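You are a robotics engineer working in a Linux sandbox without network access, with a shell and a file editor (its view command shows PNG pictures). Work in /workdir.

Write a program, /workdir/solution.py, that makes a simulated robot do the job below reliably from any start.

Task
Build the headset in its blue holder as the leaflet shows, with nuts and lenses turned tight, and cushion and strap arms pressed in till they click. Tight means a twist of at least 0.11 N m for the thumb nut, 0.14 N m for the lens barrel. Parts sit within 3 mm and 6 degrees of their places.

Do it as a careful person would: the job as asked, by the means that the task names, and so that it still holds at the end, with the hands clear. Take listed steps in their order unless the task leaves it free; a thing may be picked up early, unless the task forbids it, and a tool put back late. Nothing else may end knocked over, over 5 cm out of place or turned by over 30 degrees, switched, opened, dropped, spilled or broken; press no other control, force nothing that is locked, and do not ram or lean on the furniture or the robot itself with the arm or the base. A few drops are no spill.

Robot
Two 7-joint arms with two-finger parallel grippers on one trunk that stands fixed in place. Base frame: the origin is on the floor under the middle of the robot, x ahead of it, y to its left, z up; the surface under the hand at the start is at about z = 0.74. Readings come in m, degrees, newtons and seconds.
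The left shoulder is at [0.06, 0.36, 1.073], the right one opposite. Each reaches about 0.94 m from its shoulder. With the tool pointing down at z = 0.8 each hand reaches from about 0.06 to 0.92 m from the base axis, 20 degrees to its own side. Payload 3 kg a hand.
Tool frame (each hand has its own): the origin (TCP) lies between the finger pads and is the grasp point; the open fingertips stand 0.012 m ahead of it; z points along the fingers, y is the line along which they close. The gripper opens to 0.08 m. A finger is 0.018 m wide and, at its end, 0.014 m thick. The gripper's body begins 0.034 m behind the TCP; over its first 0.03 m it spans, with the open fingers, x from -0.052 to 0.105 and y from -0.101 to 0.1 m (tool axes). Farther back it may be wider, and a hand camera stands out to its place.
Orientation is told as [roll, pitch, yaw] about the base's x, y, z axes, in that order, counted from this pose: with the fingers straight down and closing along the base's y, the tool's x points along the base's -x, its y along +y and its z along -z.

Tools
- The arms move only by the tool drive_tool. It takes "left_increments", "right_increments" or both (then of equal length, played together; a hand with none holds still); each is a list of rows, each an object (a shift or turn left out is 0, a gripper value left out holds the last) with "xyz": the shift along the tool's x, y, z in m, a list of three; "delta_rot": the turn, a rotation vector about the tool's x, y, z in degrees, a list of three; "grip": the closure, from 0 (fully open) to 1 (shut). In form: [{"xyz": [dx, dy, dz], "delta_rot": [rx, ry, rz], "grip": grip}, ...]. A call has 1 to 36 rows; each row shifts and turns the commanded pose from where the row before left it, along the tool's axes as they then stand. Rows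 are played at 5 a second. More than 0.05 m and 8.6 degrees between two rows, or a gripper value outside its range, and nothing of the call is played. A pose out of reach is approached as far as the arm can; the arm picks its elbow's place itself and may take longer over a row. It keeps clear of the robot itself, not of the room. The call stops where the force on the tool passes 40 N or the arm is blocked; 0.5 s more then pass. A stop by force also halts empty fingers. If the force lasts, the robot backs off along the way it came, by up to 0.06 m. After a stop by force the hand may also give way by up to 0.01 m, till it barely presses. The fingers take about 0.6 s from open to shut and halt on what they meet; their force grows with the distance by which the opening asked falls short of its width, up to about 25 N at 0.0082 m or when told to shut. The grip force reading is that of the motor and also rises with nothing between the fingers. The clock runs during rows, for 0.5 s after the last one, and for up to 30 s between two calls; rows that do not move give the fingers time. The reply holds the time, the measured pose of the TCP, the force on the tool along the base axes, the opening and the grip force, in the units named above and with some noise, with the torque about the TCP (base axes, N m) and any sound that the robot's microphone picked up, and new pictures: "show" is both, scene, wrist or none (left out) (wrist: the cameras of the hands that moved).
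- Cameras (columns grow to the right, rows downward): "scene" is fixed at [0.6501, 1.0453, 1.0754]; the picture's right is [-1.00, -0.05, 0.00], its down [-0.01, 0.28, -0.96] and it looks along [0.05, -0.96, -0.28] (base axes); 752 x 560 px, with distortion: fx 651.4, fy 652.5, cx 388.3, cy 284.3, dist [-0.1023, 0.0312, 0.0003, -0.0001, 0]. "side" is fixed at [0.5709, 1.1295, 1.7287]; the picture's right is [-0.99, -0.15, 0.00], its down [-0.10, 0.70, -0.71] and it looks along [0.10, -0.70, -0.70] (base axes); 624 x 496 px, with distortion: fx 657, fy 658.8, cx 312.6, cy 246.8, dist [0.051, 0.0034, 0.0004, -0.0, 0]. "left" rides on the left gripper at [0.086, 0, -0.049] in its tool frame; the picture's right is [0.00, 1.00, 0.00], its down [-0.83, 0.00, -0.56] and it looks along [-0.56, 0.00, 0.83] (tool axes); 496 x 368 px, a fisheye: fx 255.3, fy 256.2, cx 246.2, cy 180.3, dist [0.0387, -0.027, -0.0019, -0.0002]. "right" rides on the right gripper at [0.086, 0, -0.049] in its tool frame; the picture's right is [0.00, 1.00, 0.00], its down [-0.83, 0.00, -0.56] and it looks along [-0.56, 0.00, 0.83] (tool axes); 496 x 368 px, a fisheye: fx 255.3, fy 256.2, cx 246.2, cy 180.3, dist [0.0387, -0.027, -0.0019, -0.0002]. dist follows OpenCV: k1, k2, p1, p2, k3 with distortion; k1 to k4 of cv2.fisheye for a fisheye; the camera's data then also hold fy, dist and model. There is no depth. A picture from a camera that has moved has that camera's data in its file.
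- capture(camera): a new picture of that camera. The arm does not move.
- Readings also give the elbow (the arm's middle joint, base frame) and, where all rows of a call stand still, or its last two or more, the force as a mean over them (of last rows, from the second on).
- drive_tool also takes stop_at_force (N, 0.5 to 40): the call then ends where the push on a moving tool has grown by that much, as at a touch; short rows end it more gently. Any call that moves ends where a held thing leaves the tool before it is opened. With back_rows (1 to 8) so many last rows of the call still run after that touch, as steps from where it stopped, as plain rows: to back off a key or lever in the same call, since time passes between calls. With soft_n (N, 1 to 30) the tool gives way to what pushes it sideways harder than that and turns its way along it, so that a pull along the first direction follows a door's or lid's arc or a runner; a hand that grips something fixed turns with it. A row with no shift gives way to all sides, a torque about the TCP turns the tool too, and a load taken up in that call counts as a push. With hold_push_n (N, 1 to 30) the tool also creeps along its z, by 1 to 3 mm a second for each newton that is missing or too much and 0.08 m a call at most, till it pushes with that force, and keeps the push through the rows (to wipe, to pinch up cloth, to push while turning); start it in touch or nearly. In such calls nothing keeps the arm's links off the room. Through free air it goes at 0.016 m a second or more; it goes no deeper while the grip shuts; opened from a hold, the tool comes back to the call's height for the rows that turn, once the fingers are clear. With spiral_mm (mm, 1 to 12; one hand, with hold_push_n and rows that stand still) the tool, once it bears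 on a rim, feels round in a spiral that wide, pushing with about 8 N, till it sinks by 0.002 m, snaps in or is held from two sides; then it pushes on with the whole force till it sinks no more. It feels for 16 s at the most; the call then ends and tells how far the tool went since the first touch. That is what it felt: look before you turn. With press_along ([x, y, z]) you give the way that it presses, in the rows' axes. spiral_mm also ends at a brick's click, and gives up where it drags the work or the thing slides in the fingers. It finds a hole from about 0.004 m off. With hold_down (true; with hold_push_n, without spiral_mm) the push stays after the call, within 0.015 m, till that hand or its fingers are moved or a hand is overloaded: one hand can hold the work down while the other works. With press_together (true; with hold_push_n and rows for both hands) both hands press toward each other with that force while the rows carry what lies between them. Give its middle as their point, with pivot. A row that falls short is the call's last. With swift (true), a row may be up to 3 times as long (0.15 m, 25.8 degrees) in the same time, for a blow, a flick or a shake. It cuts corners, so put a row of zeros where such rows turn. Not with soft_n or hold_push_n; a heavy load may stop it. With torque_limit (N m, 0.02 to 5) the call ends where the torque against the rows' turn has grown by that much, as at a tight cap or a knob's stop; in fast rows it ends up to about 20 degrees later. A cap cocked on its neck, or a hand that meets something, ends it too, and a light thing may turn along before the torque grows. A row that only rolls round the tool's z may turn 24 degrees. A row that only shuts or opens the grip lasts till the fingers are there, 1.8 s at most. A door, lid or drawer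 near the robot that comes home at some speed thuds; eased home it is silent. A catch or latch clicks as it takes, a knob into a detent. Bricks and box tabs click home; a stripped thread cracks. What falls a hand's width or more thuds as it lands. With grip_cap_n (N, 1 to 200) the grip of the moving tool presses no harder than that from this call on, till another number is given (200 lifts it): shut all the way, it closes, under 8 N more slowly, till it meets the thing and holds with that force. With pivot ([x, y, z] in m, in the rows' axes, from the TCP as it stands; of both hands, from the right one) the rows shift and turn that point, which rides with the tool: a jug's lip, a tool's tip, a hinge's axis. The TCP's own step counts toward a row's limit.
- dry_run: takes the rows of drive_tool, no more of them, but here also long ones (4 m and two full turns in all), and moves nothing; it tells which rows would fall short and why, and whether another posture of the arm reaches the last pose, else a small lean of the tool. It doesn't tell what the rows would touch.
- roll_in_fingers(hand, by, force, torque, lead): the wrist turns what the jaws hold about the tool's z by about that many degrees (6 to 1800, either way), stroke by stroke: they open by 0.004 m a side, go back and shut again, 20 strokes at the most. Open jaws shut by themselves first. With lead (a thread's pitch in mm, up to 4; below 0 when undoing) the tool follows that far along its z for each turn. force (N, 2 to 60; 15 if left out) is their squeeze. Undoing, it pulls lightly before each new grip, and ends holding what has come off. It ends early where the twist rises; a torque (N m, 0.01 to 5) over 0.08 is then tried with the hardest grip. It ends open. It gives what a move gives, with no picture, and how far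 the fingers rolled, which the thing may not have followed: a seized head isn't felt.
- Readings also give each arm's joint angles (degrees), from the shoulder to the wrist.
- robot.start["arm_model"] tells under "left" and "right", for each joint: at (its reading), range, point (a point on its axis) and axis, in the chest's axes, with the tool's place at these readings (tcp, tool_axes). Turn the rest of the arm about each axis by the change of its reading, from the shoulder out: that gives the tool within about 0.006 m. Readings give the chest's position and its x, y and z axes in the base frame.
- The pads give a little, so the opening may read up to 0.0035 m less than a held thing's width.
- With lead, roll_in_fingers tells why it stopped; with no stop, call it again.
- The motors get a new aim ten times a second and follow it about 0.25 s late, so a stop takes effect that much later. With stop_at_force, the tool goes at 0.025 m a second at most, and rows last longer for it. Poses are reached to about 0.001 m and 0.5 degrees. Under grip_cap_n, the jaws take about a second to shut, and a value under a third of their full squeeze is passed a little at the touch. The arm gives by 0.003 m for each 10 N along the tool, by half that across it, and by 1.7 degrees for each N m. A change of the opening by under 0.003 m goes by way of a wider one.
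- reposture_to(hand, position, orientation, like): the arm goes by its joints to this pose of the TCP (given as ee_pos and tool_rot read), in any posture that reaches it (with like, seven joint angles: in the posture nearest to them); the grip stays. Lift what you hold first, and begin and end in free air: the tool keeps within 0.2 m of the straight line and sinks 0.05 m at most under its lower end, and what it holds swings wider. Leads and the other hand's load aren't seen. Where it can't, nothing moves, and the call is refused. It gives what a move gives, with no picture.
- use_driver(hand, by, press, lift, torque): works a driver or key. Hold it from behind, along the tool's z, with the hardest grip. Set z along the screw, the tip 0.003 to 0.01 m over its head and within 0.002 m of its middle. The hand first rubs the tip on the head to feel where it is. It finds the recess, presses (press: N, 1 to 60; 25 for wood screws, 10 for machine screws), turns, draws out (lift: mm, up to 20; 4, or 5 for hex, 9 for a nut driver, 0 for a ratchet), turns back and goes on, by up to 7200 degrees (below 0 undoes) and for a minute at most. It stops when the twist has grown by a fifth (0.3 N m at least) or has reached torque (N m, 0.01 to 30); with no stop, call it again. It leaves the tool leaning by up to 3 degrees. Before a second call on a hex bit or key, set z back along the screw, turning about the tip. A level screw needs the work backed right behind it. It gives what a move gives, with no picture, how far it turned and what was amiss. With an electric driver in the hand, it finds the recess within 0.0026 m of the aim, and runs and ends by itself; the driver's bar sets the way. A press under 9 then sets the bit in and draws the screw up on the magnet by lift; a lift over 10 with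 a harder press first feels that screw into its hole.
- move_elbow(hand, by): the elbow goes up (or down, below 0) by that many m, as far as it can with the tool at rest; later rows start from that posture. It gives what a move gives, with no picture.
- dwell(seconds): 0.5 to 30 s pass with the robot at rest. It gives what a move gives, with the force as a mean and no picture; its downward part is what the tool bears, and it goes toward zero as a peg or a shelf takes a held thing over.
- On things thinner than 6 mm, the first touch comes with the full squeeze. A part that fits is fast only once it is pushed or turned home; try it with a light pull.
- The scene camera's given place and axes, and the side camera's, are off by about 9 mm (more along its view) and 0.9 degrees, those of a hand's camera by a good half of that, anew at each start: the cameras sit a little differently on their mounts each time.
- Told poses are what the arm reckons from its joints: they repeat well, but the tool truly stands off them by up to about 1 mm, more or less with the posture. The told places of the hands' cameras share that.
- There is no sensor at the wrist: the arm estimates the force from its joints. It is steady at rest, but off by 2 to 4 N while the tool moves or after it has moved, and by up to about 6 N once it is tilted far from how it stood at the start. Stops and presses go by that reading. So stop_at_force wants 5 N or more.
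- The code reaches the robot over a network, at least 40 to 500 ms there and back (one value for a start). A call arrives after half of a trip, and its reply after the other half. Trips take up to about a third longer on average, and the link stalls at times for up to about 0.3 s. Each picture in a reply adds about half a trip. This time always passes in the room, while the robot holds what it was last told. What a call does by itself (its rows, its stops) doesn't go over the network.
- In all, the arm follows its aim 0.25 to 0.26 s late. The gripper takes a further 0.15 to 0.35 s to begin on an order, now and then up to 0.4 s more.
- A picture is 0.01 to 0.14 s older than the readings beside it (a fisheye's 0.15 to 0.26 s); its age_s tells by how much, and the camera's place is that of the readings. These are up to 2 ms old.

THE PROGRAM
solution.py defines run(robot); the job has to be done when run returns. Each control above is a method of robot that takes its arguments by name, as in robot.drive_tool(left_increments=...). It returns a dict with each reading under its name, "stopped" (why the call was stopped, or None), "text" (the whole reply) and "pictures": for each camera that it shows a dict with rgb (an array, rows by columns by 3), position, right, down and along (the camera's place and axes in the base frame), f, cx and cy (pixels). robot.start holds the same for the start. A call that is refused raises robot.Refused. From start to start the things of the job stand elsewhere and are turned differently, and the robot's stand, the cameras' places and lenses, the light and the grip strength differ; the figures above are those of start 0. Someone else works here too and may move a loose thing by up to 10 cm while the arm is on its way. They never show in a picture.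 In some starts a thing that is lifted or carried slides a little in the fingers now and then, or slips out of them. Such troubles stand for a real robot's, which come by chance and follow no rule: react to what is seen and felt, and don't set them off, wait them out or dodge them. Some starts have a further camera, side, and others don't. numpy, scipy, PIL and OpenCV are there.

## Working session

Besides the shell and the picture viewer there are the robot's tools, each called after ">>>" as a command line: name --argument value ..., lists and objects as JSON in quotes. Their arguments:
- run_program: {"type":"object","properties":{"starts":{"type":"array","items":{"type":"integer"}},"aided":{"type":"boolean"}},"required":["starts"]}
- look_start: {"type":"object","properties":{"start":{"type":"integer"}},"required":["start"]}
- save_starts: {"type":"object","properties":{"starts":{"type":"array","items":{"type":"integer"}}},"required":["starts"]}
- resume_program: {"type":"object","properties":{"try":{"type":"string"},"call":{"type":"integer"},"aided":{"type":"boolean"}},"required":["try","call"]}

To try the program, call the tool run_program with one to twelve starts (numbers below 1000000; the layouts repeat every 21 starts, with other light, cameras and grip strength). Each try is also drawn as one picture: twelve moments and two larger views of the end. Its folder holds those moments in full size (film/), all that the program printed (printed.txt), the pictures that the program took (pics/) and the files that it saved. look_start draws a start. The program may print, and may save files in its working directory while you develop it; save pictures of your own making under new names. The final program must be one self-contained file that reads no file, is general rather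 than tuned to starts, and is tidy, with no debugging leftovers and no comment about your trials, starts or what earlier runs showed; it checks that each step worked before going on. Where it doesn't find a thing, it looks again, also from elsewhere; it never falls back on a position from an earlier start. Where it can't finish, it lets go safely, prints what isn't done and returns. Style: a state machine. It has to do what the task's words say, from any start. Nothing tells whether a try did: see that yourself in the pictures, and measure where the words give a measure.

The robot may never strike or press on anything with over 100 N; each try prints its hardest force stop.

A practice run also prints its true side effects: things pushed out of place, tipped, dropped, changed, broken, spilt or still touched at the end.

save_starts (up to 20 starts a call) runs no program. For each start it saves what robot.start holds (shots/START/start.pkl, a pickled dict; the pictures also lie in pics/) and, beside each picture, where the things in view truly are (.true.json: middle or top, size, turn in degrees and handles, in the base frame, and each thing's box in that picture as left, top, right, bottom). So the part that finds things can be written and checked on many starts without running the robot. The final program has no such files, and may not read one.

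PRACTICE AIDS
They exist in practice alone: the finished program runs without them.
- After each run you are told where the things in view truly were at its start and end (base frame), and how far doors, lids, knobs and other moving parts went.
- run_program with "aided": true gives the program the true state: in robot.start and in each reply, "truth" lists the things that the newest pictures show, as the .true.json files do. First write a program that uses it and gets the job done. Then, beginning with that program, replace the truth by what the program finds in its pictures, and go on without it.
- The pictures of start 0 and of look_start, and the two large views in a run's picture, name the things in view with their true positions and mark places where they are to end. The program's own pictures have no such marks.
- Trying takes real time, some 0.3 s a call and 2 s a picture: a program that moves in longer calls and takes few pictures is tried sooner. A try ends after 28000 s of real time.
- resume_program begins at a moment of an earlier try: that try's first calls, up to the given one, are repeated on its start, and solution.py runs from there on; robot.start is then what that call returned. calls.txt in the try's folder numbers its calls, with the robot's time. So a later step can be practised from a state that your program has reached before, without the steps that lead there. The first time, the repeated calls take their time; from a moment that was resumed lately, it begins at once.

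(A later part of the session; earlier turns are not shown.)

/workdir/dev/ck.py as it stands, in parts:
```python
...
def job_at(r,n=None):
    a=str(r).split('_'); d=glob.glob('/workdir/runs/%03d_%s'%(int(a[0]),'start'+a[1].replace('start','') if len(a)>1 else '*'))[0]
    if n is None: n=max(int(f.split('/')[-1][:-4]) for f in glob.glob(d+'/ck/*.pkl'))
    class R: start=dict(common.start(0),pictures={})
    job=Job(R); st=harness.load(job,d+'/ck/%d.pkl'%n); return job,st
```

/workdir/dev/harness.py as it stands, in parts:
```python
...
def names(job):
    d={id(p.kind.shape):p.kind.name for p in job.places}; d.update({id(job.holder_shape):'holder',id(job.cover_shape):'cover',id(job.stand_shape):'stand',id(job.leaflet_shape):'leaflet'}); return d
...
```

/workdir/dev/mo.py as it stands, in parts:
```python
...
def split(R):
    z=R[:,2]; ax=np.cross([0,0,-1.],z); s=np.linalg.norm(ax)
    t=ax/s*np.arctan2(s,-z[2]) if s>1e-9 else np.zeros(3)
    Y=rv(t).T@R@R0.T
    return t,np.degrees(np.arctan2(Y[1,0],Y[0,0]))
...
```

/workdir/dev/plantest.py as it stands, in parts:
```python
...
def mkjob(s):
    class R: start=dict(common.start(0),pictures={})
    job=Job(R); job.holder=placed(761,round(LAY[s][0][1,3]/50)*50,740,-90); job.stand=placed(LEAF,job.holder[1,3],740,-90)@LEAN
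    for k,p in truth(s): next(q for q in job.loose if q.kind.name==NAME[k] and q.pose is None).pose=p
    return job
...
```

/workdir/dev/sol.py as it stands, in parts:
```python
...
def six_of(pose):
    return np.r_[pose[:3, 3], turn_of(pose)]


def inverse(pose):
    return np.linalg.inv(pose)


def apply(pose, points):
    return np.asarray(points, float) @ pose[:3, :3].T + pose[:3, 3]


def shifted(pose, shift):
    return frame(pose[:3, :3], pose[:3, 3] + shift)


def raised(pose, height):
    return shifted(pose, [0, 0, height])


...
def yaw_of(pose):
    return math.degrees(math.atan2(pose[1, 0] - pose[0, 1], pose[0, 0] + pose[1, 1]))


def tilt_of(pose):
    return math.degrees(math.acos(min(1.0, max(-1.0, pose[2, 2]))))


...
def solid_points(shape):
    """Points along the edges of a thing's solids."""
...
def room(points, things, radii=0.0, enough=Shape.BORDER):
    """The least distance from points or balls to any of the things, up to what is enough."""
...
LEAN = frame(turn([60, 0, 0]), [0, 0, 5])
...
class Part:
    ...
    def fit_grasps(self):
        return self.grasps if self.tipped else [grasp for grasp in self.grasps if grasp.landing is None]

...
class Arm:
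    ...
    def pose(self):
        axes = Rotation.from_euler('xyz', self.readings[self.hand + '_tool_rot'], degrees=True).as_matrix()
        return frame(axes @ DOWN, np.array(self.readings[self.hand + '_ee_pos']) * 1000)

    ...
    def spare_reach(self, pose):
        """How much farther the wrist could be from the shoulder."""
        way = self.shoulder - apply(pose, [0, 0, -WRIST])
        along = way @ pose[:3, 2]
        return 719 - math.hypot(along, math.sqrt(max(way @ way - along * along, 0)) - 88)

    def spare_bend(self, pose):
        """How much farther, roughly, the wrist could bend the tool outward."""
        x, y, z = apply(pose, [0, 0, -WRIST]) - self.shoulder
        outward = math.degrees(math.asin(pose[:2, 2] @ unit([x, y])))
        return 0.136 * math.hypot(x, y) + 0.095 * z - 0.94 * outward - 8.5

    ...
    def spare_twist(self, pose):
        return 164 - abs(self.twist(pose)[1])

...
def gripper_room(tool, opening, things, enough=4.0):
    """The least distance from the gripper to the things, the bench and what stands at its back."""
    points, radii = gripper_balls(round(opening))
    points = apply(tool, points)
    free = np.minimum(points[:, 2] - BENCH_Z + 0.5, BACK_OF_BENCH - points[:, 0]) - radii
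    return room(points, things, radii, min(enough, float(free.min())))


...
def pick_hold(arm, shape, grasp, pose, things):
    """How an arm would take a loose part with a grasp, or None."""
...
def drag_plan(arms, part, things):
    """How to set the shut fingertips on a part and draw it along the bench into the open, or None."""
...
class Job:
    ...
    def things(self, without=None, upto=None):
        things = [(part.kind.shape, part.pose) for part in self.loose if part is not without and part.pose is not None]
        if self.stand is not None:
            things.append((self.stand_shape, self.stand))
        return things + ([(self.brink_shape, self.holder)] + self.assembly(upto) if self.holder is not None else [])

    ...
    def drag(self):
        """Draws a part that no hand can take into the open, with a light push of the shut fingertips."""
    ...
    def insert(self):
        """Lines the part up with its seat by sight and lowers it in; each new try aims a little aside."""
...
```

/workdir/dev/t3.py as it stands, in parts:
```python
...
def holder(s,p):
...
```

>>> run_program --starts '[1003,1006,1009,1012]' --aided true

```text
start 1003: the program ran to its end; ended at 3397 s after 1076 calls; force stops 1, the hardest at 40 N; side effects: none; picture: runs/061_start1003/film.png
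truly, at the start (base frame, m): main board middle [0.741, 0.399, 0.746], turned -90.0 degrees; flat battery middle [0.873, 0.508, 0.745], turned 179.0 degrees; cooling fan middle [0.606, 0.397, 0.745], turned -67.0 degrees; screen carrier middle [0.941, 0.415, 0.749], turned 180.0 degrees; visor housing middle [0.823, -0.232, 0.757], turned -88.0 degrees; camera module middle [0.564, 0.267, 0.748], turned 96.0 degrees; eye screen middle [0.804, 0.59, 0.745], turned -135.0 degrees; camera module middle [0.59, 0.318, 0.748], turned 97.0 degrees; eye screen middle [0.654, 0.495, 0.745], turned 69.0 degrees; thumb nut middle [0.581, -0.076, 0.748], turned 164.0 degrees; lens barrel middle [0.591, 0.03, 0.751], turned 37.0 degrees; strap arm middle [0.584, 0.148, 0.745], turned 97.0 degrees; thumb nut middle [0.66, 0.025, 0.748], turned 146.0 degrees; lens barrel middle [0.584, -0.227, 0.751], turned 78.0 degrees; strap arm middle [0.658, 0.113, 0.745], turned -91.0 degrees; face cushion middle [0.699, -0.16, 0.767], turned -94.0 degrees
truly, at the end (base frame, m): main board middle [0.767, 0.15, 0.762], turned -90.0 degrees; flat battery middle [0.767, 0.189, 0.763], turned -90.0 degrees; cooling fan middle [0.767, 0.111, 0.763], turned -180.0 degrees; screen carrier middle [0.767, 0.15, 0.767], turned -90.0 degrees; visor housing middle [0.761, 0.15, 0.779], turned -89.0 degrees; camera module middle [0.727, 0.197, 0.76], turned 1.0 degrees; eye screen middle [0.769, 0.119, 0.778], turned 0.0 degrees; camera module middle [0.728, 0.103, 0.76], turned 0.0 degrees; eye screen middle [0.768, 0.181, 0.778], turned -90.0 degrees; thumb nut middle [0.76, 0.223, 0.796], turned -17.0 degrees; lens barrel middle [0.767, 0.182, 0.797], turned 25.0 degrees; strap arm middle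 [0.762, 0.051, 0.833], turned 91.0 degrees; thumb nut middle [0.761, 0.077, 0.796], turned -96.0 degrees; lens barrel middle [0.768, 0.118, 0.797], turned -26.0 degrees; strap arm middle [0.759, 0.25, 0.833], turned -89.0 degrees; face cushion middle [0.761, 0.15, 0.818], turned -89.0 degrees
The headset is built.
done ['right strap arm'] calls 1076 real 2956

start 1006: the program ran to its end; ended at 2723 s after 768 calls; force stops 0; side effects: none; picture: runs/061_start1006/film.png
truly, at the start (base frame, m): main board middle [0.757, 0.241, 0.746], turned 95.0 degrees; flat battery middle [0.565, 0.148, 0.745], turned -177.0 degrees; cooling fan middle [0.637, 0.121, 0.745], turned 24.0 degrees; screen carrier middle [0.917, 0.274, 0.749], turned -33.0 degrees; visor housing middle [0.912, -0.446, 0.757], turned -108.0 degrees; camera module middle [0.68, 0.034, 0.748], turned -165.0 degrees; eye screen middle [0.77, 0.096, 0.745], turned -106.0 degrees; camera module middle [0.85, 0.372, 0.748], turned 35.0 degrees; eye screen middle [0.636, 0.204, 0.745], turned 49.0 degrees; thumb nut middle [0.579, -0.157, 0.748], turned -90.0 degrees; lens barrel middle [0.659, -0.454, 0.751], turned 147.0 degrees; strap arm middle [0.574, -0.069, 0.745], turned 84.0 degrees; thumb nut middle [0.6, -0.231, 0.748], turned -72.0 degrees; lens barrel middle [0.64, -0.354, 0.751], turned 105.0 degrees; strap arm middle [0.659, -0.104, 0.745], turned -84.0 degrees; face cushion middle [0.754, -0.269, 0.767], turned -99.0 degrees
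truly, at the end (base frame, m): main board middle [0.767, -0.05, 0.762], turned -90.0 degrees; flat battery middle [0.767, -0.01, 0.763], turned -90.0 degrees; cooling fan middle [0.767, -0.088, 0.763], turned -90.0 degrees; screen carrier middle [0.992, 0.263, 0.749], turned -34.0 degrees; visor housing middle [0.761, -0.05, 0.779], turned -90.0 degrees; camera module middle [0.727, -0.097, 0.76], turned -180.0 degrees; eye screen middle [0.768, -0.08, 0.773], turned 180.0 degrees; camera module middle [0.727, -0.003, 0.76], turned 0.0 degrees; eye screen middle [0.77, -0.016, 0.773], turned 89.0 degrees; thumb nut middle [0.76, 0.023, 0.796], turned 3.0 degrees; lens barrel middle [0.768, -0.082, 0.797], turned 74.0 degrees; strap arm middle [0.76, 0.05, 0.833], turned -90.0 degrees; thumb nut middle [0.761, -0.123, 0.796], turned -91.0 degrees; lens barrel middle [0.767, -0.018, 0.797], turned 62.0 degrees; strap arm middle [0.761, -0.149, 0.833], turned 91.0 degrees; face cushion middle [0.761, -0.05, 0.818], turned -90.0 degrees
Giving up: too many tries to take the screen carrier.
The headset is built.
done ['right strap arm'] calls 768 real 2339

start 1009: the program ran to its end; ended at 2287 s after 816 calls; force stops 0; side effects: none; picture: runs/061_start1009/film.png
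truly, at the start (base frame, m): main board middle [0.717, 0.372, 0.746], turned -66.0 degrees; flat battery middle [0.565, 0.305, 0.745], turned 118.0 degrees; cooling fan middle [0.622, 0.211, 0.745], turned -137.0 degrees; screen carrier middle [0.92, 0.334, 0.749], turned -49.0 degrees; visor housing middle [0.901, -0.353, 0.757], turned -21.0 degrees; camera module middle [0.64, 0.082, 0.748], turned -16.0 degrees; eye screen middle [0.697, 0.147, 0.745], turned -150.0 degrees; camera module middle [0.551, 0.122, 0.748], turned 113.0 degrees; eye screen middle [0.606, 0.437, 0.745], turned -121.0 degrees; thumb nut middle [0.58, -0.139, 0.748], turned -136.0 degrees; lens barrel middle [0.641, -0.179, 0.751], turned -176.0 degrees; strap arm middle [0.572, 0.028, 0.745], turned 66.0 degrees; thumb nut middle [0.55, -0.327, 0.748], turned -102.0 degrees; lens barrel middle [0.559, -0.474, 0.751], turned 34.0 degrees; strap arm middle [0.671, -0.013, 0.745], turned -87.0 degrees; face cushion middle [0.692, -0.369, 0.767], turned -79.0 degrees
truly, at the end (base frame, m): main board middle [0.766, 0.001, 0.762], turned -90.0 degrees; flat battery middle [0.766, 0.04, 0.763], turned 90.0 degrees; cooling fan middle [0.766, -0.038, 0.763], turned -90.0 degrees; screen carrier middle [0.766, 0.001, 0.767], turned -90.0 degrees; visor housing middle [0.76, 0.001, 0.779], turned -90.0 degrees; camera module middle [0.726, -0.047, 0.76], turned 0.0 degrees; eye screen middle [0.767, -0.031, 0.778], turned -90.0 degrees; camera module middle [0.726, 0.047, 0.76], turned 0.0 degrees; eye screen middle [0.768, 0.033, 0.778], turned 90.0 degrees; thumb nut middle [0.759, 0.073, 0.796], turned 130.0 degrees; lens barrel middle [0.767, 0.033, 0.797], turned 170.0 degrees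; strap arm middle [0.761, -0.099, 0.833], turned 91.0 degrees; thumb nut middle [0.76, -0.073, 0.796], turned -113.0 degrees; lens barrel middle [0.767, -0.031, 0.797], turned -36.0 degrees; strap arm middle [0.759, 0.1, 0.833], turned -89.0 degrees; face cushion middle [0.76, 0.001, 0.818], turned -89.0 degrees
The headset is built.
done ['right strap arm'] calls 816 real 2006

start 1012: the program ran to its end; ended at 5435 s after 1536 calls; force stops 1, the hardest at 40 N; side effects: none; picture: runs/061_start1012/film.png
truly, at the start (base frame, m): main board middle [0.757, 0.182, 0.746], turned 93.0 degrees; flat battery middle [0.676, 0.107, 0.745], turned -143.0 degrees; cooling fan middle [0.624, 0.195, 0.745], turned 46.0 degrees; screen carrier middle [0.856, 0.316, 0.749], turned -97.0 degrees; visor housing middle [0.889, -0.386, 0.757], turned -96.0 degrees; camera module middle [0.636, 0.254, 0.748], turned 64.0 degrees; eye screen middle [0.856, 0.037, 0.745], turned 83.0 degrees; camera module middle [0.578, 0.053, 0.748], turned 119.0 degrees; eye screen middle [0.846, 0.19, 0.745], turned -170.0 degrees; thumb nut middle [0.569, -0.178, 0.748], turned 58.0 degrees; lens barrel middle [0.636, -0.174, 0.751], turned -78.0 degrees; strap arm middle [0.577, -0.046, 0.745], turned 96.0 degrees; thumb nut middle [0.614, -0.476, 0.748], turned -20.0 degrees; lens barrel middle [0.537, -0.48, 0.751], turned 162.0 degrees; strap arm middle [0.653, -0.05, 0.745], turned -75.0 degrees; face cushion middle [0.71, -0.329, 0.767], turned -90.0 degrees
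truly, at the end (base frame, m): main board middle [0.863, -0.436, 0.754], turned -103.0 degrees; flat battery middle [0.872, -0.397, 0.755], turned -103.0 degrees; cooling fan middle [0.854, -0.473, 0.755], turned 77.0 degrees; screen carrier middle [0.863, -0.436, 0.759], turned -103.0 degrees; visor housing middle [0.857, -0.434, 0.771], turned -103.0 degrees; camera module middle [0.84, -0.361, 0.752], turned -167.0 degrees; eye screen middle [0.871, -0.404, 0.77], turned -103.0 degrees; camera module middle [0.821, -0.458, 0.755], turned -13.0 degrees; eye screen middle [0.857, -0.466, 0.77], turned -103.0 degrees; thumb nut middle [0.873, -0.364, 0.788], turned -107.0 degrees; lens barrel middle [0.871, -0.404, 0.789], turned -54.0 degrees; strap arm middle [0.748, -0.068, 0.753], turned -128.0 degrees; thumb nut middle [0.84, -0.506, 0.788], turned 23.0 degrees; lens barrel middle [0.857, -0.467, 0.789], turned -110.0 degrees; strap arm middle [0.879, -0.337, 0.825], turned -103.0 degrees; face cushion middle [0.857, -0.434, 0.81], turned -103.0 degrees
Giving up: too many tries to find the left strap arm.
Giving up: too many tries to find the right strap arm.
The headset is built.
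done ['right strap arm'] calls 1536 real 4724
```

```bash
cd /workdir; python3 dev/dr.py 61 | cut -c1-330
```

```text
061_start1003
  DROP carrier [-219. -31. 27.] loc <1 m.40 t0f/0 z9> app170 car ins ins OK 
  DROP screen [-60. -3. 74.] loc <3 m.38 t124/150 z15 OFF100> app220 rel222 loc <5 m.35 t126/150 z15 OFF101> app236 rel238 loc <7 m.33 t125/150 z15 OFF99> app252 app254 rel256 loc <9 m.41 t150/150 z15> app270 set <10 m.30 t90/90 z22> app289 set <11 m.61 t0f/0 z5> app307 car ins ins OK 
  DROP screen [-173. 14. 28.] loc <13 m.51 t0f/0 z5> app344 car ins ins OK 
  DROP housing [266. 16. 62.] loc <15 m.39 t34/34 z41> app382 set <16 m.48 t0f/0 z17> app401 car ins ins OK 
  DROP nut [-10. -38. 68.] loc <18 m.29 t90/90 z7> app444 set <19 m.37 t90/0 z8 OFF247> app465 set <20 m.54 t0f/0 z8> app482 car ins ins OK 
  DROP nut [ 86. -27. 68.] loc <22 m.23 t86/90 z55> mak dra loc <24 m.25 t84/90 z55> app547 rel552 loc <26 m.21 t66/90 z55 OFF6> app566 rel568 loc <28 m.24 t63/90 z55 OFF7> app582 rel589 loc <30 m.25 t120/90 z55 OFF4> app603 app605 set <31 m.35 t90/90 z7> app625 set <32 m.40 t90/90 z7> app643 set <33 m.55 t0f/0 z8> app660 car in
  DROP barrel [ 98. -144. 26.] loc <35 m.48 t0f/0 z11> app712 car ins ins OK 
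  DROP barrel [ 374. -183. 26.] loc <37 m.49 t0f/0 z57 OFF414> app752 car ins ins OK 
  DROP cushion [ 77. -85. 68.] loc <39 m.32 t33/35 z47 OFF4> app792 set <40 m.38 t0f/0 z27> app810 car ins pre ins OK 
  DROP arm [-94. -45. 170.] loc <42 m.27 t90/0 z67> app863 set <43 m.34 t0f/90 z5> app881 car ins ins OK 
  DROP arm [ 77. -117. 72.] loc <45 m.23 t0f/90 z12 OFF6> app935 rel938 loc <47 m.24 t0f/90 z12 OFF6> app953 rel956 loc <49 m.25 t0f/90 z12 OFF6> app971 rel974 loc <51 m.23 t0f/90 z12 OFF6> app989 rel996 loc <53 m.26 t90/90 z12> mak dra loc <55 m.30 t90/90 z12> app1026 set <56 m.34 t0f/90 z5> app1044 set app1055 car ins ins OK 
061_start1006<1 m.55 t0f/0 z9> <3 m.56 t0f/0 z9> <5 m.56 t0f/0 z9> <7 m.54 t0f/0 z9> <9 m.56 t0f/0 z9> <11 m.52 t0f/0 z9> !Giving up: too many tries to take the sc !SKIP screen carrier 
  DROP screen [-198. -91. 26.] loc <13 m.66 t0f/0 z5 OFF102> app184 car ins ins OK 
  DROP screen [ -98. -130. 26.] loc <15 m.67 t0f/0 z33 OFF137> app237 car ins ins OK 
  DROP housing [ 0. -15. 65.] loc <17 m.42 t24/24 z43> app277 set <18 m.58 t0f/0 z17> app296 car ins ins OK 
  DROP nut [ 97. -168. 26.] loc <20 m.54 t0f/0 z8> app338 car ins ins OK 
  DROP nut [ 185. -159. 26.] loc <22 m.65 t0f/0 z8> app394 car ins ins OK 
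  DROP barrel [238. -91. 32.] loc <24 m.45 t0f/0 z11> app447 car ins ins OK 
  DROP barrel [150. -28. 62.] loc <26 m.21 t124/0 z57 OFF34> sea sea <34 m.32 t69/69 z24> app564 set <35 m.49 t0f/0 z11> app582 car ins ins OK 
  DROP cushion [-0. -0. 83.] loc <37 m.43 t1/0 z79 OFF4> app623 set <38 m.40 t0f/0 z27> app642 car ins pre ins OK 
  DROP arm [-94. -30. 170.] loc <40 m.23 t90/0 z67> app690 set <41 m.46 t0f/90 z5> app708 car ins ins OK 
  DROP arm [ 175. -120. 81.] loc <43 m.32 t0f/90 z5> app748 car ins ins OK 
061_start1009
  DROP carrier [ -0. -24. 74.] loc <1 m.47 t37/40 z40> app174 set <2 m.60 t0f/0 z9> app192 car ins ins ins ins ins OK 
  DROP screen [-265. -88. 27.] loc <4 m.60 t0f/0 z5> app253 car ins ins OK 
  DROP screen [-102. -48. 56.] loc <6 m.58 t0/0 z13> app290 set <7 m.58 t0f/0 z5> app308 car ins ins OK 
  DROP housing [-117. -79. 77.] loc <9 m.51 t18/18 z44> app363 set <10 m.61 t0f/0 z17> app381 car ins ins OK 
  DROP nut [ -7. -55. 68.] loc <12 m.46 t90/90 z7> app420 set <13 m.47 t90/90 z7> app438 set <14 m.67 t0f/0 z8> app456 car ins ins OK 
  DROP nut [ 235. -130. 29.] loc <16 m.62 t0f/0 z8> app509 car ins ins OK 
  DROP barrel [140. -97. 41.] loc <18 m.48 t0f/0 z11> app560 set app572 car ins ins OK 
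  DROP barrel [252. -99. 62.] loc <20 m.39 t1/0 z11> app613 set <21 m.52 t0f/0 z11> app631 car ins ins OK 
  DROP cushion [382. -84. 26.] loc <23 m.49 t0f/0 z27> app674 car ins ins OK 
  DROP arm [ -48. -161. 55.] loc <25 m.30 t90/90 z12> app713 set <26 m.40 t0f/90 z5> app731 app733 car ins ins OK 
  DROP arm [ 50. -111. 82.] loc <28 m.41 t0f/90 z5> app773 rel781 app783 set app795 car ins ins OK 
061_start1012
  DROP carrier [-56. -74. 34.] loc <1 m.54 t8/9 z16> app180 set <2 m.57 t0f/0 z9> app198 car ins ins OK 
  DROP screen [ 118. -109. 33.] loc <4 m.62 t0/0 z26> app240 set <5 m.53 t0f/0 z5> app259 car ins ins OK 
  DROP screen [-59. -35. 69.] loc <7 m.55 t0f/0 z38 OFF107> app315 car ins ins OK 
  DROP housing [ -0. -45. 75.] loc <9 m.53 t24/24 z41> app355 set <10 m.55 t0f/0 z17> app374 car ins ins OK 
  DROP nut [-12. -59. 68.] loc <12 m.55 t1/0 z16> app421 set <13 m.49 t0f/0 z8> app440 car ins ins OK 
  DROP nut [169. -40. 62.] loc <15 m.52 t0f/0 z8> app490 rel492 app494 rel496 loc <17 m.54 t0f/0 z8> app510 rel512 app514 car ins ins OK <18 m.51 t0f/0 z11> 
  DROP barrel [ 13. -31. 68.] loc <20 m.37 t5/5 z66> app597 set <21 m.51 t0f/0 z11 OFF570> app616 car ins ins OK 
  DROP barrel [174. -77. 62.] loc <23 m.47 t180/180 z11> app656 set <24 m.29 t0f/0 z57 OFF221> app678 car ins ins OK 
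  DROP cushion [186. -67. 68.] loc <26 m.48 t3/3 z31 OFF4> app717 set <27 m.42 t0f/0 z27> app734 car ins pre ins OK 
  DROP arm [-94. -0. 170.] loc <29 m.22 t91/0 z94> app795 set <30 m.09 t0/13 z88 OFF128> app815 rel817 loc <32 m.12 t0/14 z93 OFF76> sea sea <40 m.12 t90/90 z5 OFF75> sea sea <48 m.13 t45/90 z5 OFF43> sea <49 m.15 t0/90 z5 OFF13> sea !Giving up: too many tries to find the le !SKIP left strap arm app1030 rel1032 app1034 rel1039 l
  DROP arm [ 12. -196. 59.] loc <53 m.40 t0f/90 z5> app1080 car ins ins ins ins ins car ins ins ins ins put set app1184 car ins pre loc <55 m.18 t90/90 z12> sea <56 m.26 t90/90 z12> app1261 set <57 m.37 t0f/90 z5> app1280 car ins pre loc <59 m.41 t3/93 z9> app1320 set <60 m.42 t0f/90 z5> app1338 car ins pre loc <62 m.12 t111/90 
```

```bash
cd /workdir && grep -n "carrier" runs/061_start1006/log.txt | grep -v "fit p\|TRUE" | head -20 | cut -c1-200; cat dev/ck.py; sed -n 1,60p src/30_models.py | grep -n "" | sed -n 1,5p; grep -n "def gripper_boxes" -A22 src/*.py; grep -n "def brink_shape" -A16 src/30_models.py;  grep -n "def stand_shape" -A14 src/30_models.py; grep -n "BENCH_LOW" src/*.py | head -3
```

```text
25:  parts [('module', '[849 372 123]'), ('module', '[678 34 99]'), ('board', '[755 240 95]'), ('fan', '[636 120 23]'), ('battery', '[564 147 3]'), ('carrier', '[915 275 -33]'), ('screen', '[635 204 4
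244:APPROACH @138 screen carrier <- screen carrier left tilt 10 stage cost 4.3 open 70 [915.5 274.9 740.0 -33.2 0.0]
253:     seen p143 screen carrier [(0.42, '[991 264 -34]'), (0.2, '[969 280 -33]')]
258:     TUMBLED [144] screen carrier merit 0.49 FAR [991.2 264.3 748.8] yaw -34 tilt 0 flat
262:     TUMBLED [146] screen carrier merit 0.55 NEAR [991.6 263.6 748.8] yaw -34 tilt 0 flat
267:     TUMBLED [147] screen carrier merit 0.55 FAR [991.6 263.6 748.8] yaw -34 tilt 0 flat
271:     TUMBLED [149] screen carrier merit 0.56 NEAR [991.5 263.8 748.8] yaw -34 tilt 0 flat
276:     TUMBLED [150] screen carrier merit 0.55 FAR [991.5 263.8 748.8] yaw -34 tilt 0 flat
280:     TUMBLED [152] screen carrier merit 0.56 NEAR [991.4 263.7 748.8] yaw -34 tilt 0 flat
285:     TUMBLED [153] screen carrier merit 0.54 FAR [991.3 263.6 748.8] yaw -34 tilt 0 flat
289:     TUMBLED [155] screen carrier merit 0.54 NEAR [991.5 263.5 748.8] yaw -34 tilt 0 flat
294:     TUMBLED [156] screen carrier merit 0.54 FAR [991.6 263.5 748.8] yaw -34 tilt 0 flat
298:     TUMBLED [158] screen carrier merit 0.56 NEAR [991.7 263.5 748.8] yaw -34 tilt 0 flat
303:     TUMBLED [159] screen carrier merit 0.56 FAR [991.7 263.5 748.8] yaw -34 tilt 0 flat
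307:     TUMBLED [161] screen carrier merit 0.52 NEAR [991.1 263.8 748.8] yaw -34 tilt 0 flat
309:Giving up: too many tries to take the screen carrier.
310:SKIP screen carrier
import sys,os; sys.path.insert(0,'/workdir/dev')
os.chdir('/tmp')
import harness, glob, common
from sol import *
def job_at(r,n=None):
    a=str(r).split('_'); d=glob.glob('/workdir/runs/%03d_%s'%(int(a[0]),'start'+a[1].replace('start','') if len(a)>1 else '*'))[0]
    if n is None: n=max(int(f.split('/')[-1][:-4]) for f in glob.glob(d+'/ck/*.pkl'))
    class R: start=dict(common.start(0),pictures={})
    job=Job(R); st=harness.load(job,d+'/ck/%d.pkl'%n); return job,st
1:# The headset's frame: x runs along it, y from the nose to the brow, z up from the bench.
2:STUD = 73.0
3:EYE = (32.0, 7.0)
4:PLATE = 6.0
5:POCKET = (47.0, -33.5)
src/40_vision.py:30:def gripper_boxes(width):
src/40_vision.py-31-    """The gripper as boxes in the tool's frame, each a low and a high corner; fingers first."""
src/40_vision.py-32-    boxes = []
src/40_vision.py-33-    for side in (-1, 1):
src/40_vision.py-34-        for half, inner, outer, back, tip in ((9, 0, 14.5, -4, 12), (9.5, 8, 19, -12, -4),
src/40_vision.py-35-                                              (10, 12, 24, -20, -12), (10.5, 0, 27.5, -34, -20)):
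src/40_vision.py-36-            ys = sorted([side * (width / 2 + inner), side * (width / 2 + outer)])
src/40_vision.py-37-            boxes.append(((-half, ys[0], back), (half, ys[1], tip)))
src/40_vision.py-38-    boxes += [((-23, -102, -110), (23, 102, -34)), ((-53, -18, -84), (-23, 18, -43)),
src/40_vision.py-39-              ((74, -17, -84), (113, 17, -47))]
src/40_vision.py-40-    return np.array(boxes, float)
src/40_vision.py-41-
src/40_vision.py-42-
src/40_vision.py-43-class View:
src/40_vision.py-44-    """A picture of a hand's camera, with where it was taken from and the things known to cover the bench."""
src/40_vision.py-45-
src/40_vision.py-46-    def __init__(self, picture, tool, mount, width, covers=()):
src/40_vision.py-47-        self.picture, self.tool, self.width, self.covers = picture, tool, width, covers
src/40_vision.py-48-        self.rgb = np.ascontiguousarray(picture['rgb'])
src/40_vision.py-49-        self.smooth = cv2.GaussianBlur((self.rgb.astype(np.float32) / 255) ** GAMMA, (0, 0), 0.6)
src/40_vision.py-50-        self.focal = np.array([picture['f'], picture.get('fy', picture['f'])])
src/40_vision.py-51-        self.centre = np.array([picture['cx'], picture['cy']])
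src/40_vision.py-52-        self.remount(mount)
221:def brink_shape():
222-    """What lies beyond the edges of the bench, in the holder's frame."""
223-    shape = Shape(1000.0, cell=4.0)
224-    shape.prism(rectangle(0, 50, 1700, 900), -40, -1, [rectangle(0, 80, 1184, 640)])
225-    return shape.finish()
214:def stand_shape():
215-    """The room that the leaflet and its stand take up, in the plane of the sheet."""
216-    shape = Shape(100.0, cell=2.0)
217-    shape.prism(rectangle(0, 145, 430, 320), -120, 2)
218-    return shape.finish()
219-
220-
221-def brink_shape():
222-    """What lies beyond the edges of the bench, in the holder's frame."""
223-    shape = Shape(1000.0, cell=4.0)
224-    shape.prism(rectangle(0, 50, 1700, 900), -40, -1, [rectangle(0, 80, 1184, 640)])
225-    return shape.finish()
src/40_vision.py:21:BENCH_LOW, BENCH_HIGH = np.array([490.0, -650.0]), np.array([1000.0, 750.0])
src/40_vision.py:60:            points = plane_points(BENCH_LOW + [20, 170], BENCH_HIGH - [20, 170], 8, BENCH_Z).reshape(-1, 3)
src/40_vision.py:330:def sightings(view, shape, z, low=BENCH_LOW, high=BENCH_HIGH, count=3, sigma=LYING, others=(), yaws=None):
```

View /workdir/runs/061_start1006/film.png

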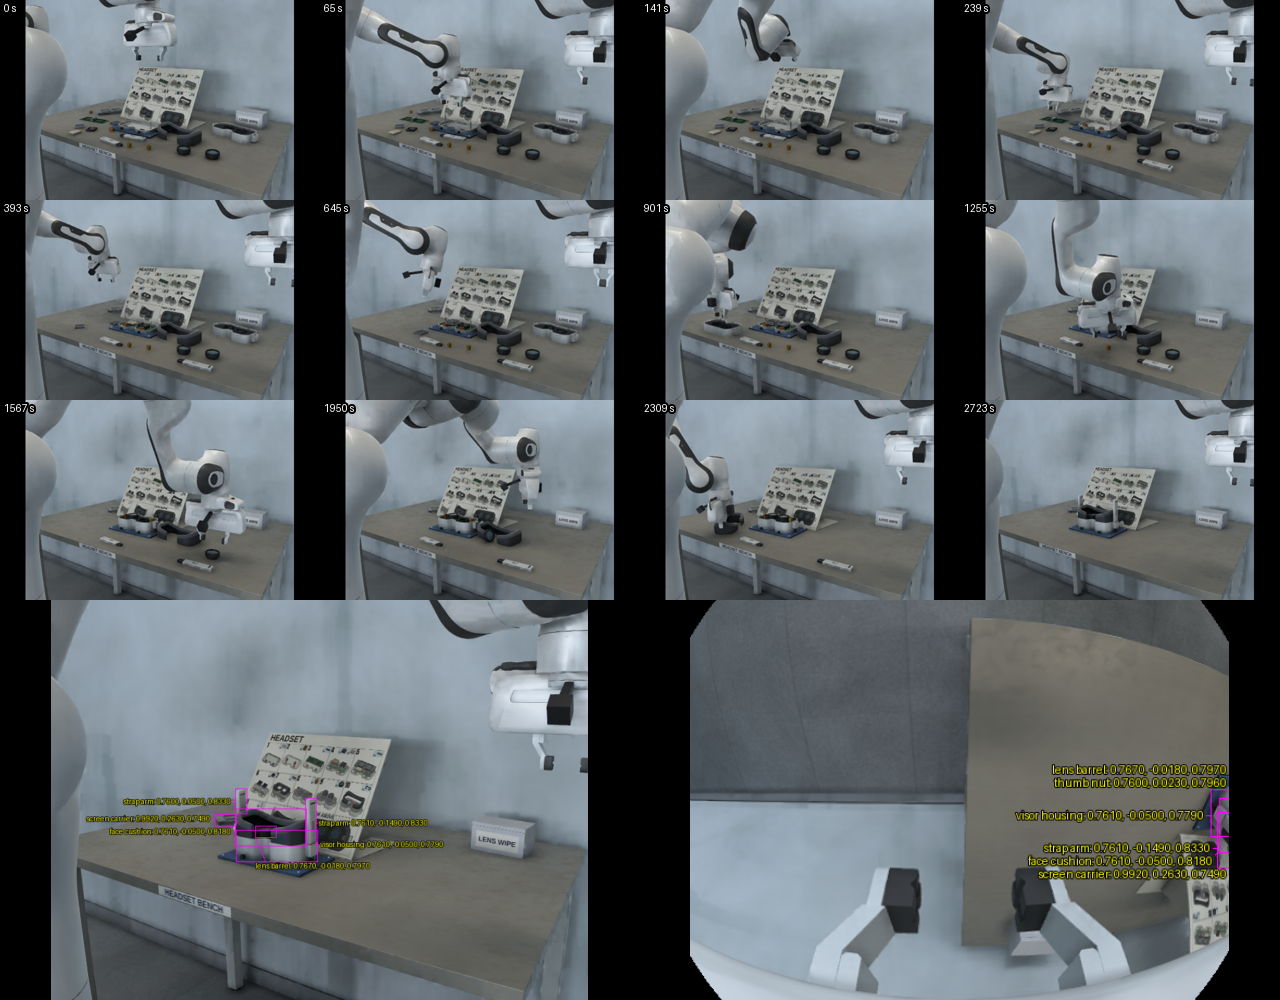

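```bash
cd /workdir && cat dev/plantest.py; cat > /tmp/a.py <<'P'
import sys; sys.path.insert(0,'/workdir/dev')
from ck import *
job,st=job_at('61_1006',146); print(st, job.part.kind.name, job.part.pose[:3,3], yaw_of(job.part.pose))
part=job.part; th=job.things(part); arm=job.arms[0]
for g in part.fit_grasps():
    tool=part.pose@g.pose
    r=min(arm.spare_reach(tool),arm.spare_reach(raised(tool,70)))
    if r>-25: print(np.round(g.pose[:3,3]), 'tilt %.0f'%(180-tilt_of(g.pose)),'reach %.0f %.0f'%(arm.spare_reach(tool),r),'tw %.0f bend %.0f'%(arm.spare_twist(tool),arm.spare_bend(tool)),'room %.1f'%gripper_room(tool,g.width+9,th),'self %.1f'%gripper_room(tool,g.width+9,[(part.kind.shape,part.pose)]), [ (harness.names(job).get(id(s)),round(gripper_room(tool,g.width+9,[(s,p)]),1)) for s,p in th if gripper_room(tool,g.width+9,[(s,p)])<1][:3])
print(six_of(job.stand@inverse(LEAN)))
P
python3 /tmp/a.py
```

```text
from dv import *
import time,sys,sol
LAY=pickle.load(open('/workdir/dev/layouts.pkl','rb'))
NAME={'board':'main board','battery':'battery','fan':'fan','carrier':'screen carrier','housing':'visor housing','camera':'camera module','screen':'eye screen','nut':'thumb nut','lens':'lens barrel','strap':'strap arm','cushion':'face cushion'}
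import os; LEAF=float(os.environ.get('LEAF',955))
def mkjob(s):
    class R: start=dict(common.start(0),pictures={})
    job=Job(R); job.holder=placed(761,round(LAY[s][0][1,3]/50)*50,740,-90); job.stand=placed(LEAF,job.holder[1,3],740,-90)@LEAN
    for k,p in truth(s): next(q for q in job.loose if q.kind.name==NAME[k] and q.pose is None).pose=p
    return job
if __name__=='__main__':
  for s in map(int,sys.argv[1:]):
    t0=time.time(); job=mkjob(s); out=[]
    for it in range(60):
        try:
            t1=time.time(); st=job.choose()
            if st.__name__=='finish': break
            if st.__name__!='approach': raise Stuck(st.__name__)
        except Stuck as e:
            job.part=next(p for p in job.loose if p.kind is job.place.kind); out.append('!!%s NONE %s!!'%(job.part.kind.name,job.part.pose is not None and six_of(job.part.pose)[[0,1,5]].round())); job.place.filled=True; job.loose.remove(job.part); continue
        P=job.plan
        if not P.final or P.cost>=3 or time.time()-t1>5: out.append('%s:%s%d/%.0f%s%s'%(job.part.kind.name.split()[-1][:3],P.arm.hand[0].upper(),180-tilt_of(P.grasp.pose),P.cost,'' if P.final else '>(%d,%d)'%tuple(P.goal[:2,3]),'' if time.time()-t1<5 else '{%.0fs}'%(time.time()-t1)))
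        if P.final: job.place.filled=True; job.loose.remove(job.part)
        else: job.part.pose=P.goal; job.part.moves+=1
    print(s,'y%d'%job.holder[1,3],' '.join(out),'%.0fs'%(time.time()-t0),flush=True)
locate screen carrier [991.58 263.59 740.  ] -34.1084409779064
[-47.   0.  22.] tilt 40 reach -15 -15 tw -5 bend 53 room 4.0 self 4.0 []
[-47.   0.  22.] tilt 50 reach -8 -8 tw -7 bend 42 room 4.0 self 4.0 []
[-71.   0.  21.] tilt 20 reach -25 -25 tw 152 bend 75 room 4.0 self 4.0 []
[-71.   0.  21.] tilt 20 reach -25 -25 tw -4 bend 75 room 4.0 self 4.0 []
[-72.   0.  22.] tilt 30 reach -7 -7 tw -5 bend 63 room 4.0 self 4.0 []
[-72.   0.  22.] tilt 40 reach 5 5 tw -6 bend 51 room 4.0 self 4.0 []
[-72.   0.  22.] tilt 50 reach 12 12 tw -8 bend 40 room 4.0 self 4.0 []
[950.29 -49.74 740.     0.    -0.   -90.13]
```

```bash
cd /workdir/dev && cat > mc.py <<'P'
from plantest import *
import sys
rng=np.random.default_rng(int(sys.argv[1])); N=int(sys.argv[2]); tot=collections.Counter(); bad=collections.Counter(); drag=collections.Counter(); out=[]
for s in range(int(sys.argv[1])%2,21,2):
    job=mkjob(s)
    for place in job.places:
        part=next(p for p in job.loose if p.kind is place.kind); was=part.pose; job.place=place
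        th=job.things(part); pts=solid_points(part.kind.shape); n=0
        for k in range(N*6):
            a=rng.uniform(0,2*np.pi); r=rng.uniform(40,100); pose=shifted(was,[r*np.cos(a),r*np.sin(a),0])
            P=apply(pose,pts)
            if room(P+[0,0,1],th)<3 or P[:,0].max()>1120 or pose[0,3]<510: continue
            n+=1; part.pose=pose; tot[part.kind.name]+=1
            if not any(pick_hold(a,part.kind.shape,g,pose,th) for g in part.fit_grasps() for a in job.arms):
                if drag_plan(job.arms,part,th): drag[part.kind.name]+=1
                else: bad[part.kind.name]+=1; out.append((s,place.name,pose)); print('   ',s,place.name,six_of(pose)[[0,1,5]].round(),'y0',job.holder[1,3],flush=True)
            if n>=N: break
        part.pose=was; place.filled=True; job.loose.remove(part)
for k in tot: print(k,tot[k],'drag',drag[k],'bad',bad[k])
pickle.dump(out,open('/tmp/mc%s.pkl'%sys.argv[1],'wb'))
P
(time python3 mc.py 0 10 > /tmp/m0.txt 2>&1) 2>&1 | grep real & python3 mc.py 1 10 > /tmp/m1.txt 2>&1; wait; cat /tmp/m0.txt /tmp/m1.txt | cut -c1-100 | tail -70
```

```text
real	1m35.951s
    20 battery [899.  27.  22.] y0 0.0
    20 battery [899.  31.  22.] y0 0.0
    20 battery [912.  51.  22.] y0 0.0
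    20 battery [865.  18.  22.] y0 0.0
    20 battery [903.   3.  22.] y0 0.0
camera module 220 drag 1 bad 8
main board 110 drag 0 bad 0
fan 110 drag 0 bad 0
battery 110 drag 0 bad 6
screen carrier 110 drag 0 bad 7
eye screen 220 drag 0 bad 10
visor housing 110 drag 1 bad 4
thumb nut 220 drag 1 bad 6
lens barrel 220 drag 0 bad 0
face cushion 110 drag 0 bad 0
strap arm 220 drag 8 bad 0
    1 screen carrier [1007.  379.  -49.] y0 0.0
    1 screen carrier [970. 345. -49.] y0 0.0
    1 screen carrier [973. 416. -49.] y0 0.0
    1 screen carrier [960. 392. -49.] y0 0.0
    1 screen carrier [971. 399. -49.] y0 0.0
    3 screen carrier [898.  14.  91.] y0 -50.0
    3 screen carrier [922.  56.  91.] y0 -50.0
    3 screen carrier [920.  77.  91.] y0 -50.0
    3 screen carrier [895.  11.  91.] y0 -50.0
    3 screen carrier [920.  20.  91.] y0 -50.0
    3 right eye screen [ 990.  251. -108.] y0 -50.0
    3 right eye screen [ 956.  345. -108.] y0 -50.0
    5 right eye screen [959. 357. -59.] y0 0.0
    5 right eye screen [963. 288. -59.] y0 0.0
    5 left thumb nut [881. -83. -37.] y0 0.0
    7 right thumb nut [921. -28. 121.] y0 50.0
    7 left lens barrel [927. -50. 168.] y0 50.0
    7 left lens barrel [879.  26. 168.] y0 50.0
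    7 left lens barrel [913. -78. 168.] y0 50.0
    7 left lens barrel [855.  31. 168.] y0 50.0
    7 left lens barrel [883.  49. 168.] y0 50.0
    7 left lens barrel [898.  54. 168.] y0 50.0
    7 left lens barrel [912.  17. 168.] y0 50.0
    7 left lens barrel [860.  43. 168.] y0 50.0
    11 left thumb nut [924. -85. -94.] y0 0.0
    11 left thumb nut [ 858. -102.  -94.] y0 0.0
    11 left thumb nut [921. -44. -94.] y0 0.0
    11 left thumb nut [917. -66. -94.] y0 0.0
    11 left thumb nut [907.   9. -94.] y0 0.0
    11 left thumb nut [931. -11. -94.] y0 0.0
    11 left thumb nut [907.   4. -94.] y0 0.0
    11 left thumb nut [909. -84. -94.] y0 0.0
    11 left thumb nut [921. -26. -94.] y0 0.0
    13 left thumb nut [ 678. -179.   87.] y0 50.0
    15 fan [902.  31. 162.] y0 50.0
    15 fan [888.   9. 162.] y0 50.0
    15 fan [903.  41. 162.] y0 50.0
    15 fan [880.  13. 162.] y0 50.0
    15 fan [893.  50. 162.] y0 50.0
    17 right thumb nut [ 585. -188.   49.] y0 50.0
    19 screen carrier [976. 296. -33.] y0 -50.0
    19 screen carrier [1001.  285.  -33.] y0 -50.0
    19 visor housing [ 979. -407. -108.] y0 -50.0
camera module 200 drag 0 bad 0
main board 100 drag 0 bad 0
fan 100 drag 0 bad 5
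battery 100 drag 0 bad 0
screen carrier 100 drag 1 bad 12
eye screen 200 drag 0 bad 4
visor housing 100 drag 0 bad 1
thumb nut 200 drag 1 bad 13
lens barrel 200 drag 0 bad 8
face cushion 100 drag 0 bad 0
strap arm 200 drag 6 bad 0
```

```bash
cd /workdir && cat > /tmp/b.py <<'P'
import glob,re,math
seen=set()
for f in sorted(glob.glob('runs/0[3-6]*_start*/log.txt')):
    L=open(f).read().split('\n'); last=None; pend=None
    for i,l in enumerate(L):
        m=re.match(r'APPROACH @(\d+) .* <- (.*) (left|right) tilt .*\[([-\d. ]+)\]',l)
        if l.startswith('DROP') or l.startswith('RECOVER'): last=None; pend=None
        if l.startswith('PICK'): last=None
        if m:
            p=list(map(float,m.group(4).split())); k=m.group(2)
            if pend and pend[0]==k:
                a=pend[1]; d=math.dist(a[:2],p[:2]); R=lambda p:min(math.hypot(p[0]-60,p[1]-s*360) for s in(1,-1))
                key=(f.split('start')[1],k,round(a[0],-1))
                if 12<d<130 and key not in seen: seen.add(key); print(f[5:18].split('/')[0],k[:14],'%.0f,%.0f'%tuple(a[:2]),'d(%.0f,%.0f)=%.0f'%(p[0]-a[0],p[1]-a[1],d),'dyaw %.0f'%((p[3]-a[3]+45)%90-45),'R %.0f>%.0f'%(R(a),R(p)))
            pend=None; last=(k,p)
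        if l.startswith('RELOCATE') and last and abs(last[1][2]-740)<.1: pend=last
P
python3 /tmp/b.py
```

```text
042_start65 camera module 614,244 d(-44,54)=70 dyaw 4 R 566>514
042_start67 strap arm 619,-98 d(-4,89)=89 dyaw 0 R 618>657
042_start69 thumb nut 570,-70 d(54,56)=78 dyaw 0 R 587>662
044_start45 thumb nut 770,-455 d(69,0)=69 dyaw 0 R 716>785
044_start52 strap arm 587,-80 d(-20,-10)=22 dyaw 22 R 597>574
053_start73 camera module 729,313 d(-34,39)=52 dyaw -18 R 671>636
053_start75 camera module 862,43 d(-22,62)=66 dyaw 8 R 862>820
054_start1011 face cushion 699,-284 d(-24,-21)=32 dyaw -4 R 644>618
054_start1017 strap arm 598,47 d(-21,5)=21 dyaw -19 R 622>602
055_start79 camera module 592,319 d(27,-94)=98 dyaw 7 R 534>576
055_start83 main board 706,314 d(35,55)=65 dyaw 1 R 647>681
060_start87 camera module 672,254 d(-74,3)=74 dyaw -6 R 621>548
060_start88 thumb nut 613,-476 d(-44,-46)=64 dyaw 0 R 565>534
060_start89 eye screen 630,10 d(11,6)=13 dyaw -31 R 669>676
060_start90 camera module 656,232 d(-29,-82)=87 dyaw 7 R 609>604
061_start1009 face cushion 691,-367 d(-6,-98)=98 dyaw -0 R 631>633
061_start1012 strap arm 552,-49 d(-41,30)=51 dyaw 23 R 582>565
061_start1012 strap arm 531,-15 d(-20,-2)=20 dyaw -0 R 584>567
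```

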